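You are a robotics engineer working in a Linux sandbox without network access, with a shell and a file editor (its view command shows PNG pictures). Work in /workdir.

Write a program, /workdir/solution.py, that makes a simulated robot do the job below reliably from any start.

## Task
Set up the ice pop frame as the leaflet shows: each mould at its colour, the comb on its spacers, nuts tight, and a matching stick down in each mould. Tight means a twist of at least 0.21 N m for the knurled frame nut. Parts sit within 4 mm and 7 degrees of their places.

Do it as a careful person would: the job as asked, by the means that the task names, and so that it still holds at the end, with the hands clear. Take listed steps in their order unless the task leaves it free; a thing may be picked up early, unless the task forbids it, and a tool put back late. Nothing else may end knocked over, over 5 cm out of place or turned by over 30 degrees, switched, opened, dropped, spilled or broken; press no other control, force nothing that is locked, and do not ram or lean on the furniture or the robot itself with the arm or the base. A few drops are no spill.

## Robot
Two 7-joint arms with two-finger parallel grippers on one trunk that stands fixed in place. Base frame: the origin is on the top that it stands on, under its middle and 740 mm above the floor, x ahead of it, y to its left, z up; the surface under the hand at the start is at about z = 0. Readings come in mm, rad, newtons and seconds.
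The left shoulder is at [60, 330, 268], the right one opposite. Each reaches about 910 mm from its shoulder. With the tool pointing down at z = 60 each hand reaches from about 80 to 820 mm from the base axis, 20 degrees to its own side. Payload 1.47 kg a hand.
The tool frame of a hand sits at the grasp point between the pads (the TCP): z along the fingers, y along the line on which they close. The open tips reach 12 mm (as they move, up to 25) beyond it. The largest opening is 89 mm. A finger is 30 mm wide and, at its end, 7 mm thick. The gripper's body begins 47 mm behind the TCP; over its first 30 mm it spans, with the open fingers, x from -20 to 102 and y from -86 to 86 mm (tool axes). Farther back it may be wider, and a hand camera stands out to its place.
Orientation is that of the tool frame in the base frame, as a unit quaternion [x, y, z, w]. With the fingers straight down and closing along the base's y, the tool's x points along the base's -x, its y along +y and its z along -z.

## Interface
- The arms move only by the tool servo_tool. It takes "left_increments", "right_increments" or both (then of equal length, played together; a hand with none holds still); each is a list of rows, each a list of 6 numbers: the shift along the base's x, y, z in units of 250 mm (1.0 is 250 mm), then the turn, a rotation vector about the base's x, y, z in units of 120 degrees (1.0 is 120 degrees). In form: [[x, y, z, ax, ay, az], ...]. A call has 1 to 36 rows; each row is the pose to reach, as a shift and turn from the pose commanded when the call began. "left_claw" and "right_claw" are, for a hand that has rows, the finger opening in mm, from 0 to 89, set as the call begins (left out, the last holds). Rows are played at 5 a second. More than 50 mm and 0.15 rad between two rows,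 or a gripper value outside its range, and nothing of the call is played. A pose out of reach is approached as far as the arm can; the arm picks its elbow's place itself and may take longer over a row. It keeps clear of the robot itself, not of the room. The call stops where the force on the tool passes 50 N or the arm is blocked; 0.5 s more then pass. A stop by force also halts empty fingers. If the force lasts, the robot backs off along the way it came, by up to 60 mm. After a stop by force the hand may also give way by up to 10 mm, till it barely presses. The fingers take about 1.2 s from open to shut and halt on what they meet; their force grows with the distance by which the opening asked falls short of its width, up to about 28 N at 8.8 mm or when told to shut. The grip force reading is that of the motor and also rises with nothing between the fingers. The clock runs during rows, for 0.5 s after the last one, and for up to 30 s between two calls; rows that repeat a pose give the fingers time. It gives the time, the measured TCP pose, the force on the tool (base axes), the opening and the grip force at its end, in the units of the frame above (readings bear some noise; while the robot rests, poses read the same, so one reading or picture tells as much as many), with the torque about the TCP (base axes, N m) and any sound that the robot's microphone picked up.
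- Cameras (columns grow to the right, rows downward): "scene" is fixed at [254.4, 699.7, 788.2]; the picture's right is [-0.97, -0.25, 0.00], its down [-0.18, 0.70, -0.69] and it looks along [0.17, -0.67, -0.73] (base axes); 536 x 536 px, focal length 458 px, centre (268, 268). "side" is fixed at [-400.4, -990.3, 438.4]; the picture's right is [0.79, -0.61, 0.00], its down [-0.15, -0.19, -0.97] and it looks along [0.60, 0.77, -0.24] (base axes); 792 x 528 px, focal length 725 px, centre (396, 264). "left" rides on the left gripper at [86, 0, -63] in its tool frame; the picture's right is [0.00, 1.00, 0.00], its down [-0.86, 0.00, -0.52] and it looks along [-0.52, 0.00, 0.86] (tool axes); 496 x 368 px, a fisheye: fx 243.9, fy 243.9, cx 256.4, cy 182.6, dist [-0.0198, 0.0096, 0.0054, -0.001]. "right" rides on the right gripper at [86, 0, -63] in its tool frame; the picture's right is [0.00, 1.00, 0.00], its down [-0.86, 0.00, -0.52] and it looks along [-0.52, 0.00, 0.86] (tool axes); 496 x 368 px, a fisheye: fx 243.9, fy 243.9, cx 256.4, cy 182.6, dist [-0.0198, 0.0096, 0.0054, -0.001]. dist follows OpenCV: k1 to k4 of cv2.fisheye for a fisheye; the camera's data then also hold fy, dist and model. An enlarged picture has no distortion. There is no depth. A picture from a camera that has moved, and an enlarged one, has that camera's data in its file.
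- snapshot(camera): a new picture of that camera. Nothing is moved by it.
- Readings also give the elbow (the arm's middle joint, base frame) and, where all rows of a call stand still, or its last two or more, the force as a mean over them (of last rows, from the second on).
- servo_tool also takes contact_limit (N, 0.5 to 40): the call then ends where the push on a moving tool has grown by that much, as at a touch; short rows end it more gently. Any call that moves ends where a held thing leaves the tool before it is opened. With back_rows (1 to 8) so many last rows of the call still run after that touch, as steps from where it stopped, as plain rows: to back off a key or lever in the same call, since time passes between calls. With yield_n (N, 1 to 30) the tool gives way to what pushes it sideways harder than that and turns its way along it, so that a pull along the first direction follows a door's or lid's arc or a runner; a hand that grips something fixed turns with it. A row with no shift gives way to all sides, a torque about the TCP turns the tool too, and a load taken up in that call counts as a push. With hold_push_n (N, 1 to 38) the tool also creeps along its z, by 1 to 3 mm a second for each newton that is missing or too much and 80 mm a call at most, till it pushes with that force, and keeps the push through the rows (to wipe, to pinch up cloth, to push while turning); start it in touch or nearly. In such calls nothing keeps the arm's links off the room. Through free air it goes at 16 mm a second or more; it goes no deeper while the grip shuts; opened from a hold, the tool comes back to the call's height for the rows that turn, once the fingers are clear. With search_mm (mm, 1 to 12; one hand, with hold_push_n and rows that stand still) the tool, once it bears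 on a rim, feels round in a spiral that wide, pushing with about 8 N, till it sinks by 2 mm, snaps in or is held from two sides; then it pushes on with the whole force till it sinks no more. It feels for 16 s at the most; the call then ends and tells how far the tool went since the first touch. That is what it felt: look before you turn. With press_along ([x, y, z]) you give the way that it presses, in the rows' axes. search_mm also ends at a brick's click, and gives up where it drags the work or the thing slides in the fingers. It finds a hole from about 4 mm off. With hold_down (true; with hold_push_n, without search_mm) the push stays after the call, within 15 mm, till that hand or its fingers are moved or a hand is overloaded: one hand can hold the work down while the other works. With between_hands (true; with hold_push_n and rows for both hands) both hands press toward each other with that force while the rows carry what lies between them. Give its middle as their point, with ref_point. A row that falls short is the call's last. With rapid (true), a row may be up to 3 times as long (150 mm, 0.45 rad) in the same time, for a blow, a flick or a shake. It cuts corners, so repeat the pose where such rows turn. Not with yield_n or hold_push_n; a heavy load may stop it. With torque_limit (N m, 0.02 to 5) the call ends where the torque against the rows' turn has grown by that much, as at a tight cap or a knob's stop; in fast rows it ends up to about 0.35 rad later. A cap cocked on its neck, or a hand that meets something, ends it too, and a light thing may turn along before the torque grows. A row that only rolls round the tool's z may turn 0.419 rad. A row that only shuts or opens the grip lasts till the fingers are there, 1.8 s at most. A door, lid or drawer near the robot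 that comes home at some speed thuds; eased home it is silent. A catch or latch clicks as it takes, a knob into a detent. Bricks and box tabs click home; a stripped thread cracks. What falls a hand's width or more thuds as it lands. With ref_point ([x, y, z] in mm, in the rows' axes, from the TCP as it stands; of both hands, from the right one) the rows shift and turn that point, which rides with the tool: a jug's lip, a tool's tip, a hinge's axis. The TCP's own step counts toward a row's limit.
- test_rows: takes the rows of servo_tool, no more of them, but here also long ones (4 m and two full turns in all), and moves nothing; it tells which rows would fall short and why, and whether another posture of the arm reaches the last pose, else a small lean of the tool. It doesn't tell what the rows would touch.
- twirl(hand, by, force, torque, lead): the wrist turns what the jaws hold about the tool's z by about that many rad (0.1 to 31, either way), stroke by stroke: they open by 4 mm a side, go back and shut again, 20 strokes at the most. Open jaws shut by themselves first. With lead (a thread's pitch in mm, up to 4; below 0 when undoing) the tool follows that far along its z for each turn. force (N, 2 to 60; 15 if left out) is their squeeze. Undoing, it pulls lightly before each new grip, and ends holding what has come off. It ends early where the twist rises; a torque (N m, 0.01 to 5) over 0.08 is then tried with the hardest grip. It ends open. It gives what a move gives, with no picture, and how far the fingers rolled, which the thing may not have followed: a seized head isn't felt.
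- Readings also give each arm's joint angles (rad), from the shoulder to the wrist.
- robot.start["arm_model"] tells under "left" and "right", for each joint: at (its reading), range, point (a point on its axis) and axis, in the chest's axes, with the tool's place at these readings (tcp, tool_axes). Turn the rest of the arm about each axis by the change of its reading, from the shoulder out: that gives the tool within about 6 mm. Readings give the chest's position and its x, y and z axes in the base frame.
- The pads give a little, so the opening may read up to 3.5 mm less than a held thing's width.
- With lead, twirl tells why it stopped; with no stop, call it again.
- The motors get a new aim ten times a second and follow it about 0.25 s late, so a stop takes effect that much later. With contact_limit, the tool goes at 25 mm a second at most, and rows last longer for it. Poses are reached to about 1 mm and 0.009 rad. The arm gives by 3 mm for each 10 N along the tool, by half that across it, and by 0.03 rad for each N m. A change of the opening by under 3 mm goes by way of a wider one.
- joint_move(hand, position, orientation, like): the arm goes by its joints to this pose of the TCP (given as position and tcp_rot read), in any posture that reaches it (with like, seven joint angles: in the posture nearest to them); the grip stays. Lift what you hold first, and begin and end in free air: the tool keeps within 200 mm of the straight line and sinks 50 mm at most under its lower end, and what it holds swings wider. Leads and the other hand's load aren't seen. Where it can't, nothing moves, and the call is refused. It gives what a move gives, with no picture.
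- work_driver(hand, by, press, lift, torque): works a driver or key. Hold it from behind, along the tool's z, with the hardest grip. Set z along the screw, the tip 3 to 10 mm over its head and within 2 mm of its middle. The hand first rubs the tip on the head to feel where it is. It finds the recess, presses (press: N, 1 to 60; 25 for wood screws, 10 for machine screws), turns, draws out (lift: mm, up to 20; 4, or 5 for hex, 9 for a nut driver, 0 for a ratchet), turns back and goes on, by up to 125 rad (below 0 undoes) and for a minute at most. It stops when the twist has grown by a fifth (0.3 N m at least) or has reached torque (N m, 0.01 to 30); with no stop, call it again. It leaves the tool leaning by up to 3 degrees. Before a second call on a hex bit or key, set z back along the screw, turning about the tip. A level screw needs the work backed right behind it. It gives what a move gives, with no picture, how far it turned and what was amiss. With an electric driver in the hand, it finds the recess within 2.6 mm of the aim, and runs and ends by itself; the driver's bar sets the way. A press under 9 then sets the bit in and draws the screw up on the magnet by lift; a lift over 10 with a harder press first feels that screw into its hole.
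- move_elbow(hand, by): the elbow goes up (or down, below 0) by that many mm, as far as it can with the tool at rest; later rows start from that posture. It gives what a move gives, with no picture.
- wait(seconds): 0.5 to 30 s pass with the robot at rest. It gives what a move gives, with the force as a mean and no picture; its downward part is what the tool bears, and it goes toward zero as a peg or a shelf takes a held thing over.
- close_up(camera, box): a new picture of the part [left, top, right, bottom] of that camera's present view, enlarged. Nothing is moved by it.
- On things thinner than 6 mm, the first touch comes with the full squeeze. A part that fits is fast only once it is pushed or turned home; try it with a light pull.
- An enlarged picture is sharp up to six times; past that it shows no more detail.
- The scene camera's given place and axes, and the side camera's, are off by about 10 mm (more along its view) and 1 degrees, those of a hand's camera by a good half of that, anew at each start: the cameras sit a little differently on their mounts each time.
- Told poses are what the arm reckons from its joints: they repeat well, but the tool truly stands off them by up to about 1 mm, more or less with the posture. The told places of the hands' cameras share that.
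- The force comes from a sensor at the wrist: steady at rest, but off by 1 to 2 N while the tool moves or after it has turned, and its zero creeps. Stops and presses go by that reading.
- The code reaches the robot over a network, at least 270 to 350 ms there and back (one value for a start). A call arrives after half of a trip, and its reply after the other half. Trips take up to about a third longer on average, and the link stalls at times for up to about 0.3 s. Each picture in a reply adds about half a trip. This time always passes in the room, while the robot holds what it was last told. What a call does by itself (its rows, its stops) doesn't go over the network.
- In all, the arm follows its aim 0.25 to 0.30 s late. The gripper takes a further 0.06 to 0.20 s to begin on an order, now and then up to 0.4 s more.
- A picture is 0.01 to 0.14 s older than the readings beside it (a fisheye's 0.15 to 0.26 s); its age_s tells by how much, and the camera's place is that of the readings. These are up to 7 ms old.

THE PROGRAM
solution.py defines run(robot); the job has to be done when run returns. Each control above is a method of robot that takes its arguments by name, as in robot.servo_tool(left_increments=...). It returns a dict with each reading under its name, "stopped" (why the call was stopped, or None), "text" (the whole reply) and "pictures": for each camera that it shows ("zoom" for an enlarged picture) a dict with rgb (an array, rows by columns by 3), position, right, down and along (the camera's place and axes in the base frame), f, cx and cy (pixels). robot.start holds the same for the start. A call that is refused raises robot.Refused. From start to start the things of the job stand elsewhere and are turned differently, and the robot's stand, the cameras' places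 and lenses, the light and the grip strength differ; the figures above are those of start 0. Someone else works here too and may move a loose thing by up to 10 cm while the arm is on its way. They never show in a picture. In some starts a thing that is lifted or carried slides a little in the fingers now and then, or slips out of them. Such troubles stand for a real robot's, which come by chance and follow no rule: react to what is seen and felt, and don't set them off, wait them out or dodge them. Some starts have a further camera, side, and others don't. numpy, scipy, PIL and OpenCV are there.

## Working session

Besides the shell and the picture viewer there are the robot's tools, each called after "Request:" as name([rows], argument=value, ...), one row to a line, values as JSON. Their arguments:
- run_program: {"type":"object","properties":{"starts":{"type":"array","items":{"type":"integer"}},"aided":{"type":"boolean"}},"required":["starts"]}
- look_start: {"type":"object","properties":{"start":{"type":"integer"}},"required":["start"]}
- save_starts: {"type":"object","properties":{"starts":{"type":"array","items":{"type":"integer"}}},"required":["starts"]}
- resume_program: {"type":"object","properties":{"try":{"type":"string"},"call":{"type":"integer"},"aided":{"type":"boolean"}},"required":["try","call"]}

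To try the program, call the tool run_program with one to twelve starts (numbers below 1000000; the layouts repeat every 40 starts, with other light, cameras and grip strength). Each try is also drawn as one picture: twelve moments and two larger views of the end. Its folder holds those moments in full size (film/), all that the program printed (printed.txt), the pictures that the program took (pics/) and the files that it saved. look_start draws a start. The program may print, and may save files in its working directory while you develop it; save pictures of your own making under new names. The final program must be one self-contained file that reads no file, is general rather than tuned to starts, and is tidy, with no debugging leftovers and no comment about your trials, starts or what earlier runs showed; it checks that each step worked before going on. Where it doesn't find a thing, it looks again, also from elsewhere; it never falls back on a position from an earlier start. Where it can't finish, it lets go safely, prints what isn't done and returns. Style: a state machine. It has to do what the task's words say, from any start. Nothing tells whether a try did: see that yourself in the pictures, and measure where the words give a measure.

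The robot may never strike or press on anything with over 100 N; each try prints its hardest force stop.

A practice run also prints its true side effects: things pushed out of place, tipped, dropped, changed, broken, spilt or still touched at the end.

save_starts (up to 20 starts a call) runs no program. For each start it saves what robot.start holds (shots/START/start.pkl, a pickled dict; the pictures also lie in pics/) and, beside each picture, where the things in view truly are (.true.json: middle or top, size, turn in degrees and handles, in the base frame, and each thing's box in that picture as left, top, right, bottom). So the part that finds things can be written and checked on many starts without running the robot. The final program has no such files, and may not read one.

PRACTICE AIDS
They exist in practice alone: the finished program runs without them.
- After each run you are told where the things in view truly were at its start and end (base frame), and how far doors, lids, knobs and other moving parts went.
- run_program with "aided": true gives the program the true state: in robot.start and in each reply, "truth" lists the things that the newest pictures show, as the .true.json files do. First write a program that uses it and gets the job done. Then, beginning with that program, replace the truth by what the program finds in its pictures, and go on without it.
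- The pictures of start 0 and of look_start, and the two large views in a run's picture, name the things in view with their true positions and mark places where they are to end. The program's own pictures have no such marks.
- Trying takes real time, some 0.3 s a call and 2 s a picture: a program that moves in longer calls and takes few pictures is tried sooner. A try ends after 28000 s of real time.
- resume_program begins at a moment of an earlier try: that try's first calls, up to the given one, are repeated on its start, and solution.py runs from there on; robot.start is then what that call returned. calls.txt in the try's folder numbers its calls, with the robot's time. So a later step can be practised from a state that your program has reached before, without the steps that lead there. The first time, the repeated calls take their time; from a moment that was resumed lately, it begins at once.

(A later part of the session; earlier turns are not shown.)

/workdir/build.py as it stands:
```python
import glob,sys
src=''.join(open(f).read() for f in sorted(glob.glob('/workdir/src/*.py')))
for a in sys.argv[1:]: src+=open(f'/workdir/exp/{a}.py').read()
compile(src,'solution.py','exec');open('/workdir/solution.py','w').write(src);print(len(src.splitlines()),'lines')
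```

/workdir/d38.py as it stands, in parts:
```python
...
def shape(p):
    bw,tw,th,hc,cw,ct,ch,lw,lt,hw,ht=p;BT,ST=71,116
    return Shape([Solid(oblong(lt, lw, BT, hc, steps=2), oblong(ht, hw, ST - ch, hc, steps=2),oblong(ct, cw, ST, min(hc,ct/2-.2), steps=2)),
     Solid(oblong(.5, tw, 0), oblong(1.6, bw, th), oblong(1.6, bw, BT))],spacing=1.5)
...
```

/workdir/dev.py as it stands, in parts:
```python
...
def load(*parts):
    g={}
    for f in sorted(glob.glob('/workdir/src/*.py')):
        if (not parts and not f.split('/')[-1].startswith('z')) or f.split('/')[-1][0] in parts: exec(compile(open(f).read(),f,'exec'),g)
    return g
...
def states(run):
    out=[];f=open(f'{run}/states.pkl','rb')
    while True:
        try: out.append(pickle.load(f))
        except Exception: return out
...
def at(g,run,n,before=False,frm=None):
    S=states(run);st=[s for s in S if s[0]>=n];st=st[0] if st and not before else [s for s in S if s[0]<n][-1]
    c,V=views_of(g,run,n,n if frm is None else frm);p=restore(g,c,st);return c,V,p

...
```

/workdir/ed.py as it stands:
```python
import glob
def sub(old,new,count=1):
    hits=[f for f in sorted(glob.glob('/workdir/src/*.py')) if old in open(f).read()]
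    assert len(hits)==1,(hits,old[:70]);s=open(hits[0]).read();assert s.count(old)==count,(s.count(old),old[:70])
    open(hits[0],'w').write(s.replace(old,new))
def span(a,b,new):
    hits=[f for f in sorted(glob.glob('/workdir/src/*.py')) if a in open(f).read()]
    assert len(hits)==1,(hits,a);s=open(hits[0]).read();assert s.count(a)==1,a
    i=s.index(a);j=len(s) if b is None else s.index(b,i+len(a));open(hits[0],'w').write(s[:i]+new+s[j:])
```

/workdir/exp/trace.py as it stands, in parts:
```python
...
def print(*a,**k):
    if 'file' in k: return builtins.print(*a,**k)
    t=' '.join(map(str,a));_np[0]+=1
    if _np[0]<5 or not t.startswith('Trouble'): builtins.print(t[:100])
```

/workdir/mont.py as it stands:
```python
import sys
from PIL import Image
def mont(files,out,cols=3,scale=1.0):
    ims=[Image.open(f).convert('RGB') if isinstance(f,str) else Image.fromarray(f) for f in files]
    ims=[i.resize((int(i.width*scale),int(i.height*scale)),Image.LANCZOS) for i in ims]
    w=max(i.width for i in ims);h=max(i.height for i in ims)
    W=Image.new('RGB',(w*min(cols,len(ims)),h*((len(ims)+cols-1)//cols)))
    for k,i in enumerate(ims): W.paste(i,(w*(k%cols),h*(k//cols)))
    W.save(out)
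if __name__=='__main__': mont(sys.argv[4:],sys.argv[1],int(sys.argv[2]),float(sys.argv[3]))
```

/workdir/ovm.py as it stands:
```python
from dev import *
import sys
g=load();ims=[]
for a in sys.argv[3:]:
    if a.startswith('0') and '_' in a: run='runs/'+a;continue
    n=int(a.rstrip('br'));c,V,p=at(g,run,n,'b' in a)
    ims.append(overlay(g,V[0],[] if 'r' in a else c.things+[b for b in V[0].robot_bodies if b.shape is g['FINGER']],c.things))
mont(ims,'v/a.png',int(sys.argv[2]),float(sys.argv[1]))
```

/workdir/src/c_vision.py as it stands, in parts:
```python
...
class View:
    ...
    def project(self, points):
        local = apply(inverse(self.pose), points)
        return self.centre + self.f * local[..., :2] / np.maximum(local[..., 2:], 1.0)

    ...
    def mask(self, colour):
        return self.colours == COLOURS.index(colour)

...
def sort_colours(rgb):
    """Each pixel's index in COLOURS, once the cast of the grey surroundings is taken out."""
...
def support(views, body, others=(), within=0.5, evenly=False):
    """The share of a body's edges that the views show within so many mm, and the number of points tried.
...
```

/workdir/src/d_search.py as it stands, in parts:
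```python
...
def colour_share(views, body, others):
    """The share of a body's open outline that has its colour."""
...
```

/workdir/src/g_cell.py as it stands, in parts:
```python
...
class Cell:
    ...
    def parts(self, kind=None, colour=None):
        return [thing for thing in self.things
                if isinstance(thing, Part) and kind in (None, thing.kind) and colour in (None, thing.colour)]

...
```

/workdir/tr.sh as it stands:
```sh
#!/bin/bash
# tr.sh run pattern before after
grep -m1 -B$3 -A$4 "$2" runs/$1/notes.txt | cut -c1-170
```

```bash
cd /workdir && sed -n 1,135p src/c_vision.py; sed -n '/^def colour_share/,/^def [a-z_]*(/p' src/c_vision.py src/d_search.py; grep -n "colour_share" src/*.py
```

```text
# ---------------------------------------------------------------- pictures

HUES = {"orange": (12, 42), "yellow": (43, 70), "green": (105, 175), "blue": (200, 245), "pink": (305, 357)}
COLOURS = ["dark", "white"] + list(HUES)
BALL_POINTS = 1.08 * unit(np.array([v for v in itertools.product((-1, 0, 1), repeat=3) if any(v)], float))


class Body:
    """A shape somewhere in the room. One that moves between views may be there only in one of them."""

    def __init__(self, shape, pose, colour=None, only_in=None):
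        self.shape, self.pose, self.colour, self.only_in = shape, pose, colour, only_in

    @property
    def middle(self):
        return apply(self.pose, self.shape.middle)

    @property
    def heights(self):
        return apply(self.pose, self.shape.corners)[:, 2]

    def hides(self, eye, points):
        back = inverse(self.pose)
        return self.shape.hides(apply(back, eye), apply(back, points))


class Mount:
    """How a camera truly sits, from where it is said to sit."""

    def __init__(self):
        self.pose = np.eye(4)


class View:
    """A picture without distortion, with its camera, and the robot's parts as bodies and balls."""

    def __init__(self, picture, mount, robot_bodies=(), balls=NO_BALLS):
        self.rgb = cv2.GaussianBlur(np.asarray(picture["rgb"], np.float32), (0, 0), 0.7)
        self.size = np.array(self.rgb.shape[1::-1])
        self.told = camera_pose(picture)
        self.f = picture["f"]
        self.centre = np.array([picture["cx"], picture["cy"]]) - 0.5
        self.mount, self.robot_bodies = mount, list(robot_bodies)
        local = apply(inverse(self.told), balls[:, :3])
        aside = np.abs(local[:, :2]) - 1.6 * balls[:, 3:]
        self.balls = balls[np.all(aside * self.f < local[:, 2:] * self.size / 2, axis=1) & (local[:, 2] > 0)]
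        self.colours = sort_colours(self.rgb)

    @property
    def pose(self):
        return self.told @ self.mount.pose

    @property
    def eye(self):
        return self.pose[:3, 3]

    @property
    def fingers(self):
        return [Body(FINGER, body.pose, "dark", only_in=self) for body in self.robot_bodies if body.shape is FINGER]

    def project(self, points):
        local = apply(inverse(self.pose), points)
        return self.centre + self.f * local[..., :2] / np.maximum(local[..., 2:], 1.0)

    def at_height(self, pixels, z):
        """The points at height z that these pixels show."""
        rays = np.c_[(pixels - self.centre) / self.f, np.ones(len(pixels))] @ self.pose[:3, :3].T
        return self.eye + rays * (z - self.eye[2]) / np.minimum(rays[:, 2:], -0.01)

    def holds(self, pixels, border=0):
        return np.all((pixels >= border) & (pixels <= self.size - 1 - border), axis=-1)

    def behind_arm(self, points):
        rays, centres = points - self.eye, self.balls[:, :3] - self.eye
        along = np.clip(unit(rays) @ centres.T, 0, norm(rays)[:, None])
        apart = np.sum(centres ** 2, axis=1) - 2 * along * (unit(rays) @ centres.T) + along ** 2
        return np.any(apart < self.balls[:, 3] ** 2, axis=1)

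    def shows(self, points, bodies=()):
        shown = self.holds(self.project(points), 5) & ~self.behind_arm(points)
        for body in itertools.chain(bodies, self.robot_bodies):
            shown &= ~body.hides(self.eye, points)
        return shown

    def scale(self, point):
        """Pixels for each mm at this point."""
        return self.f / max(apply(inverse(self.pose), point)[2], 40.0)

    def mask(self, colour):
        return self.colours == COLOURS.index(colour)

    def covered(self, bodies, grow=0, balls=()):
        """The pixels that these bodies and balls cover, grown by so many."""
        clouds = [apply(body.pose, solid.corners) for body in bodies for solid in body.shape.solids]
        covered = np.zeros(self.colours.shape, np.uint8)
        for cloud in clouds + [ball[:3] + ball[3] * BALL_POINTS for ball in balls]:
            if apply(inverse(self.pose), cloud)[:, 2].max() > 20:
                corners = np.int32(np.clip(self.project(cloud), -9000, 9000) * 8)
                cv2.fillConvexPoly(covered, cv2.convexHull(corners), 1, shift=3)
        return cv2.dilate(covered, np.ones((2 * grow + 1,) * 2, np.uint8)) > 0

    def open_pixels(self, bodies=(), grow=1):
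        return ~self.covered(self.robot_bodies, 3, self.balls) & ~self.covered(bodies, grow)


def camera_pose(picture):
    pose = shift(picture["position"])
    axes = np.column_stack([picture["right"], picture["down"], picture["along"]])
    pose[:3, :3] = Rotation.from_matrix(axes).as_matrix()
    return pose


def sort_colours(rgb):
    """Each pixel's index in COLOURS, once the cast of the grey surroundings is taken out."""
    some = rgb[::4, ::4].reshape(-1, 3)
    grey = some[(np.ptp(some, axis=1) < 0.25 * some.max(1)) & (some.max(1) > 35) & (some.max(1) < 245)]
    cast = grey.mean(0) if len(grey) > 200 else np.ones(3)
    hue, strength, value = cv2.split(cv2.cvtColor(rgb * np.float32(cast.mean() / cast), cv2.COLOR_RGB2HSV))
    table_value = np.percentile(grey.max(1), 35) if len(grey) > 200 else 80
    nearby = cv2.medianBlur(np.uint8(np.minimum(value, 255)), 45)
    colours = np.uint8((strength < 0.27) & (value > np.minimum(np.clip(1.55 * table_value, 85, 150), 1.22 * nearby + 6)))
    vivid = (strength > 0.27) & (strength * value > 14)
    for name, (low, high) in HUES.items():
        colours[vivid & (hue >= low) & (hue <= high) & ((name != "blue") | (strength > 0.42))] = COLOURS.index(name)
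    return colours


def sample(image, pixels):
    pixels = np.float32(pixels)
    return cv2.remap(image, pixels[..., 0], pixels[..., 1], cv2.INTER_LINEAR, borderMode=cv2.BORDER_REPLICATE)


# ---------------------------------------------------------------- fitting shapes to pictures
def colour_share(views, body, others):
    """The share of a body's open outline that has its colour."""
    others = [other for other in others if other is not body]
    solid = body.shape.solids[0]
    points = apply(body.pose, np.vstack([solid.middle + share * (solid.corners - solid.middle) for share in (0.4, 0.8)]))
    right = total = 1
    for view in views:
        shown = view.shows(points, [other for other in others if may_overlap(view.eye, body, other)])
        columns, rows = np.int32(np.rint(view.project(points[shown]))).T
        right, total = right + view.mask(body.colour)[rows, columns].sum(), total + len(rows)
    return right / total


class Part(Body):
    """A part of the job. It is at rest if it lies flat on the table or sits in a socket, and else it may lean."""

    def __init__(self, kind, colour, pose):
        super().__init__(kind.shape, pose, colour)
        self.kind = kind
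        self.at_rest = self.studied = self.set_aside = False
        self.seat = None

    def __str__(self):
        return f"{self.colour} {self.kind.name}"

    @property
    def bulk(self):
        return apply(self.pose, self.kind.middle)

    def balls(self):
        return move_balls(self.pose, shape_balls(self.shape))

    def freedom(self):
        """How a fit may move the part. The turn of a round or slender one hardly shows while it stands."""
        keeps_turn = (self.kind.is_round or self.kind is STICKS) and abs(self.pose[2, 2]) > 0.9
        return Freedom(self, (30, 30, 0, 0, 0, 0 if keeps_turn else 20) if self.at_rest else (3, 3, 3, 5, 5, 5))

    def settle(self, bodies, lean=10 * DEG, gap=9.0):
        """Sets the part level on what is under it, if it is within that lean and gap of lying so."""
        twins = [self.pose @ turn(Z * angle) for angle in np.arange(0, 360, 3 if self.kind.is_round else 180) * DEG]
        twins += [twin @ about(self.kind.middle, X * np.pi) for twin in twins if self.kind is SPACERS]
        twin, rest = max(itertools.product(twins, self.kind.rests), key=lambda pair: pair[0][2, :3] @ pair[1][2, :3])
        levelling = lean_between(twin[:3, :3] @ rest[2, :3], Z)
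        pose = about(self.bulk, levelling) @ twin
        levels = [0.0]
        for body in bodies:
            local = apply(inverse(body.pose), self.bulk)
            if body is self or np.any(local[:2] < body.shape.low[:2]) or np.any(local[:2] > body.shape.high[:2]):
                continue
            levels.append(apply(body.pose, body.shape.solids[0].corners)[:, 2].max())
            for socket in SOCKETS.get((self.shape, body.shape), []):
                if norm(local - self.kind.middle - socket) < 14 and tilt_of(self.pose) < 2 * lean:
                    self.pose, self.at_rest = body.pose @ shift(socket), True
                    return
        above = min(apply(pose, self.shape.corners)[:, 2].min() - np.array(levels), key=abs)
        if norm(levelling) < lean and abs(above) < gap:
            self.pose = shift(-Z * above) @ pose
            self.at_rest = self.heights.min() < 7

    def close_in(self, views, others):
        """Fits the part roughly, by the outline of its colour, from a few mm and degrees away."""
        scale = max(view.scale(self.bulk) * view.holds(view.project(self.bulk)) for view in views)
        if scale > 1.5 or not self.at_rest:
            reaches = np.clip(np.int32(scale * np.array([8, 6, 4, 3, 2, 2])), 3, 24)
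            fit(views, [self.freedom() if self.at_rest else Freedom(self, ANY_WAY)], others, reaches, by_colour=True)

    def refit(self, views, others, span=0.0):
        """Fits the part anew, from up to span away and in each of its likenesses. Returns its share of support."""
        start, results = self.pose, []
        for bonus, likeness in zip((0.02, 0), [np.eye(4)] + self.kind.likenesses):
            self.pose = start @ likeness
            if self.kind is STICKS and self.pose[2, 2] < -0.7:
                continue
            if span:
                slide(views, self, others, span)
            fit(views, [self.freedom()], others, (6, 3, 2, 2) if span else (3, 2, 2))
            results.append((support(views, self, others)[0] + bonus, self.pose))
        share, self.pose = max(results, key=lambda pair: pair[0])
        return share


class Evidence:
    """For each view, how much each pixel speaks for or against a part of one kind and colour that isn't known yet."""

    def __init__(self, views, kind, colour, known):
        self.views, self.kind, self.weights = views, kind, []
        for view in views:
            own = view.mask(colour)
            fresh = own & view.open_pixels()
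            for body in known:
                if (body.colour or "white") == colour:
                    over = [other for other in known if other.heights.min() > body.heights.max()]
                    fresh &= ~view.covered([body], 2 if colour == "white" else 1) | view.covered(over)
            _, patches, stats, middles = cv2.connectedComponentsWithStats(np.uint8(fresh))
            scales = np.array([view.scale(point) for point in view.at_height(np.nan_to_num(middles), 60)])
            vast = stats[:, cv2.CC_STAT_AREA] > 1.2 * kind.area * scales ** 2
            weight = np.where(view.mask("dark") & ~view.covered(known), -1.0, -0.35)
            weight[own] = 0
            weight[fresh] = np.where(view.covered([b for b in known if b.colour is None]), 0.5, 1.0)[fresh]
            weight[fresh & vast[patches]] = -0.1
            self.weights.append(np.float32(weight * view.open_pixels()))

    def likely_points(self, ground, count, dice):
        """Points drawn from where the views agree on the colour."""
        heights = np.arange(8, 145, 12)
        votes = np.array([sum(ground.lay(view, weight, z) for view, weight in zip(self.views, self.weights))
                          for z in heights], float)
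        votes = np.maximum(votes - 0.4 * votes.max(), 0) ** 2 + 1e-12
        layer, *cell = np.unravel_index(dice.choice(votes.size, count, p=votes.ravel() / votes.sum()), votes.shape)
        return ground.points[tuple(cell)] + heights[layer, None] * Z

    def score(self, middles, axes):
        """The weighted area that a part's outline covers in all views, for many poses at once."""
        skin = np.float32((self.kind.skin - self.kind.middle) @ axes.transpose(0, 2, 1) + middles[:, None])
        total = 0
        for view, weight in zip(self.views, self.weights):
            pixels = np.float32(view.project(skin))
            areas = np.abs(np.einsum("hj,hjk->hk", unit(view.eye - middles), axes) @ self.kind.skin_normals.T) / 2
            total = total + np.sum(areas * cv2.remap(weight, pixels, None, cv2.INTER_LINEAR), axis=1)
        return total

    def evolve(self, middles, axes, tipping, dice):
        """The best score and pose that grow out of these poses by ever smaller random changes."""
        for spread in np.geomspace(1, 0.12, 9):
            lowest = ((self.kind.shape.corners - self.kind.middle) @ axes[:, 2].T).min(0)
            middles[:, 2] = np.maximum(middles[:, 2], -lowest)
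            scores = self.score(middles, axes)
            order = np.argsort(-scores)
            kept = np.r_[order[:10], np.repeat(order[:20], 9)]
            middles, axes = middles[kept], axes[kept]
            steps = dice.normal(size=(2, 180, 3)) * spread
            middles[10:] += np.einsum("hjk,hk->hj", axes[10:], steps[0] * (2 + 0.07 * self.kind.size))
            angle = min(0.3, 16 / self.kind.size.max())
            axes[10:] = Rotation.from_rotvec(steps[1] * [tipping, tipping, 1] * angle).as_matrix() @ axes[10:]
        pose = shift(middles[0])
        pose[:3, :3] = axes[0]
        return scores.max(), pose @ shift(-self.kind.middle)


def find_part(views, kind, colour, ground, known, least_share=0.5):
src/d_search.py:82:        share = support(views, body, known)[0] * (min(1, 0.4 + colour_share(views, body, known)) if colour else 1)
src/d_search.py:90:def colour_share(views, body, others):
src/h_lookout.py:132:                if part.refit(views, things) > 0.7 and colour_share(views, part, things) > 0.7 and seat.holds(part):
src/h_lookout.py:178:        return share < 0.5 or (thing.colour not in (None, "white") and colour_share(views, thing, others) < 0.35)
```

```bash
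cd /workdir && cat > e1.py <<'E'
from ed import *
sub('''        self.colours = sort_colours(self.rgb)
''','''        self.colours = sort_colours(self.rgb)
        self.glare = self.rgb[..., :2].min(2) > 238
''')
sub('''    """The share of a body's open outline that has its colour."""''','''    """The share of a body's open outline that has its colour, or is too bright to tell."""''')
sub('''        right, total = right + view.mask(body.colour)[rows, columns].sum(), total + len(rows)''',
'''        right += np.sum((view.mask(body.colour) | view.glare)[rows, columns])
        total += len(rows)''')
sub('''            weight[own] = 0
''','''            weight[own | view.glare] = 0
''')
E
python3 e1.py; python3 build.py logtail trace; cat > d46.py <<'E'
# how often are coloured parts washed out?
from dev import *
import sys,glob
g=load();globals().update(g)
for run in sys.argv[1:]:
    S=states(run);out=[]
    for st in S:
        if st[1] not in('approach','check'): continue
        try: c,V,p=at(g,run,st[0])
        except Exception: continue
        if not V: continue
        v=V[0]
        for q in c.parts():
            if q.colour=='white' or support([v],q,c.things,4)[1]<.12*len(q.shape.points): continue
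            b=colour_share([v],q,c.things);gl=v.glare;v.glare=gl&False;a=colour_share([v],q,c.things);v.glare=gl
            if a<.55: out.append('%d %s %.2f>%.2f'%(st[0],q,a,b))
    print(run,len(out),out[:8],flush=True)
E
timeout 550 python3 d46.py runs/037_start91 runs/031_start100 runs/031_start105 runs/031_start69
```

```text
2491 lines
runs/037_start91 2 ['74 orange stick 0.52>0.52', '91 pink stick 0.48>0.48']
runs/031_start100 1 ['365 blue comb 0.33>0.33']
runs/031_start105 1 ['392 pink stick 0.55>0.55']
runs/031_start69 1 ['140 blue comb 0.33>0.33']
```

```bash
cd /workdir && cat > d47.py <<'E'
from dev import *
import sys
g=load();globals().update(g)
for run,n in (('runs/037_start91',5),('runs/031_start100',365),('runs/031_start69',140)):
    c,V,p=at(g,run,n,n==5);v=V[0]
    for q in c.parts():
        s=support([v],q,c.things,4)
        if s[1]>=.12*len(q.shape.points): print(run,q,np.round(s,2),round(colour_share([v],q,c.things),2), v.rgb[tuple(np.clip(np.int32(v.project(q.bulk+[8,0,9])),0,v.size-1)[::-1])].round())
E
python3 d47.py; python3 ovm.py 0.5 2 031_start100 365 031_start69 140 && echo ok
```

```text
runs/037_start91 blue comb [  1. 440.] 0.85 [ 84. 158. 255.]
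runs/037_start91 yellow nut [  1. 156.] 0.96 [255. 254. 232.]
runs/037_start91 orange stick [  1. 148.] 0.96 [253. 188.  96.]
runs/037_start91 orange stick [  1. 289.] 1.0 [253. 180.  83.]
runs/031_start100 blue comb [  1. 254.] 0.33 [128. 119. 108.]
runs/031_start100 yellow nut [  1. 160.] 0.99 [255. 255. 176.]
runs/031_start69 blue comb [  0.97 192.  ] 0.33 [ 52.  92. 164.]
runs/031_start69 orange mould [  1. 205.] 1.0 [50. 25.  1.]
runs/031_start69 pink mould [  1. 209.] 1.0 [101.  63.  76.]
runs/031_start69 green mould [  1. 209.] 1.0 [ 53. 102.  64.]
ok
```

```bash
cd /workdir && python3 - <<'E'
from ed import *
sub('for share in (0.4, 0.8)]))','for share in (0.52, 0.8)]))')
E
python3 build.py logtail trace; ./tr.sh 034_start89 "blocked" 6 12; grep -h "TROUBLE" runs/031_*/notes.txt runs/034_*/notes.txt | awk '{$1="";$2="";print}' | sed 's/[0-9.]\+//g' | cut -c1-90 | sort | uniq -c | sort -rn | head -40
```

```text
2491 lines
386   794   tighten [-0.9 -0.9 3.6|-0.0 -0.0 0.0] [-0.1 -0.2  0.1] [ 0.04 -0.01  0.  ]
389   797     frame True [-0.2 0.4 -0.0|-0.0 0.0 -0.1] 0.94 297
389   797     refit yellow nut [1.0 -1.5 2.1|-0.5 -0.0 0.4] 0.98
389   797 == yellow nut (188.7 365.6 0.0|0.0 0.0 149.0) right w28/42 p-10 r0 cost 6.1 -> yellow nut at -170 mm cpu 0.4
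395   812     refit yellow nut [-1.3 0.8 0.0|0.0 0.0 -0.0] 0.73
397   818   grip 26.0 [0.2 0.  0.2]
401   825 stopped servo_tool stopped in row 18 (left hand): the arm was blocked (arm near the other arm); the commanded pose is now the measured one
401   825 TROUBLE travel stopped in row 18 (left hand): the arm was blocked (arm near the other arm); the commanded pose is now the measured one
401   825 TROUBLE carry stopped in row 18 (left hand): the arm was blocked (arm near the other arm); the commanded pose is now the measured one
402   828   recover cpu 0.0
410   843     frame True [-1.3 -0.8 0.3|-0.0 0.0 -0.0] 0.70 570
415   846     load [0.2 0.1 0.2|-0.1 -0.1 0.0] 0.92 264
415   846     frame True [0.3 0.9 0.1|0.0 0.0 -0.0] 0.94 137
416   850 stopped servo_tool stopped in row 7 (right hand): the force on the tool changed by as much as was asked; the commanded pose now lies on the row's line, as far a
416   850   lower [-0.4 0.5 -0.6|-0.1 0.1 0.1] [-0.6  0.1  0.4] [ 0.02 -0.04  0.03]
419   853     frame True [-0.1 -0.3 -0.2|0.0 0.0 -0.1] 0.99 71
419   853     refit yellow nut [1.7 -0.9 1.6|0.2 -0.2 0.8] 0.95
419   853 == yellow nut (372.7 205.0 121.6|0.0 -0.0 128.1) left w28/42 p0 r0 cost 2.0 -> yellow nut at -170 mm cpu 0.4
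427   870     refit yellow nut [0.7 -1.0 0.0|-0.0 0.0 0.0] 0.72
     32   TROUBLE choose the yellow nut can't be gripped as it seems to lie
     11   TROUBLE choose the green stick can't be gripped as it seems to lie
      8   TROUBLE approach the yellow nut isn't where it was
      7   TROUBLE travel the white spacer slipped out of the fingers
      7   TROUBLE carry the white spacer slipped out of the fingers
      5   TROUBLE travel the yellow nut slipped out of the fingers
      5   TROUBLE travel the left hand would fall short
      5   TROUBLE carry the yellow nut slipped out of the fingers
      4   TROUBLE travel the orange stick slipped out of the fingers
      4   TROUBLE lift the orange stick is caught
      4   TROUBLE check the pink stick isn't where it was put
      4   TROUBLE carry the orange stick slipped out of the fingers
      3   TROUBLE travel the green mould slipped out of the fingers
      3   TROUBLE choose the orange stick can't be gripped as it seems to lie
      3   TROUBLE carry the green mould slipped out of the fingers
      2   TROUBLE travel the orange mould slipped out of the fingers
      2   TROUBLE grip the yellow nut isn't between the fingers
      2   TROUBLE check the orange stick isn't where it was put
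      2   TROUBLE carry the orange mould slipped out of the fingers
      2   TROUBLE carry the left hand would fall short
      1   TROUBLE travel the right hand would fall short
      1   TROUBLE travel the right arm can't make way
      1   TROUBLE travel the pink stick slipped out of the fingers
      1   TROUBLE travel the pink mould slipped out of the fingers
      1   TROUBLE travel the green stick slipped out of the fingers
      1   TROUBLE travel the blue comb slipped out of the fingers
      1   TROUBLE travel stopped in row  (left hand): the arm was blocked (arm near the other arm)
      1   TROUBLE travel no free way for the left arm
      1   TROUBLE survey the frame isn't where it was
      1   TROUBLE choose no yellow nut is in sight
      1   TROUBLE check the yellow nut isn't where it was put
      1   TROUBLE check no camera can get a view of it
      1   TROUBLE carry the right hand would fall short
      1   TROUBLE carry the pink stick slipped out of the fingers
      1   TROUBLE carry the pink mould slipped out of the fingers
      1   TROUBLE carry the green stick slipped out of the fingers
      1   TROUBLE carry the blue comb slipped out of the fingers
      1   TROUBLE carry stopped in row  (left hand): the arm was blocked (arm near the other arm);
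      1   TROUBLE approach the white spacer isn't where it was
```

```bash
cd /workdir && cp -r src bak/src8 && python3 build.py logtail trace
```

```text
2491 lines
```

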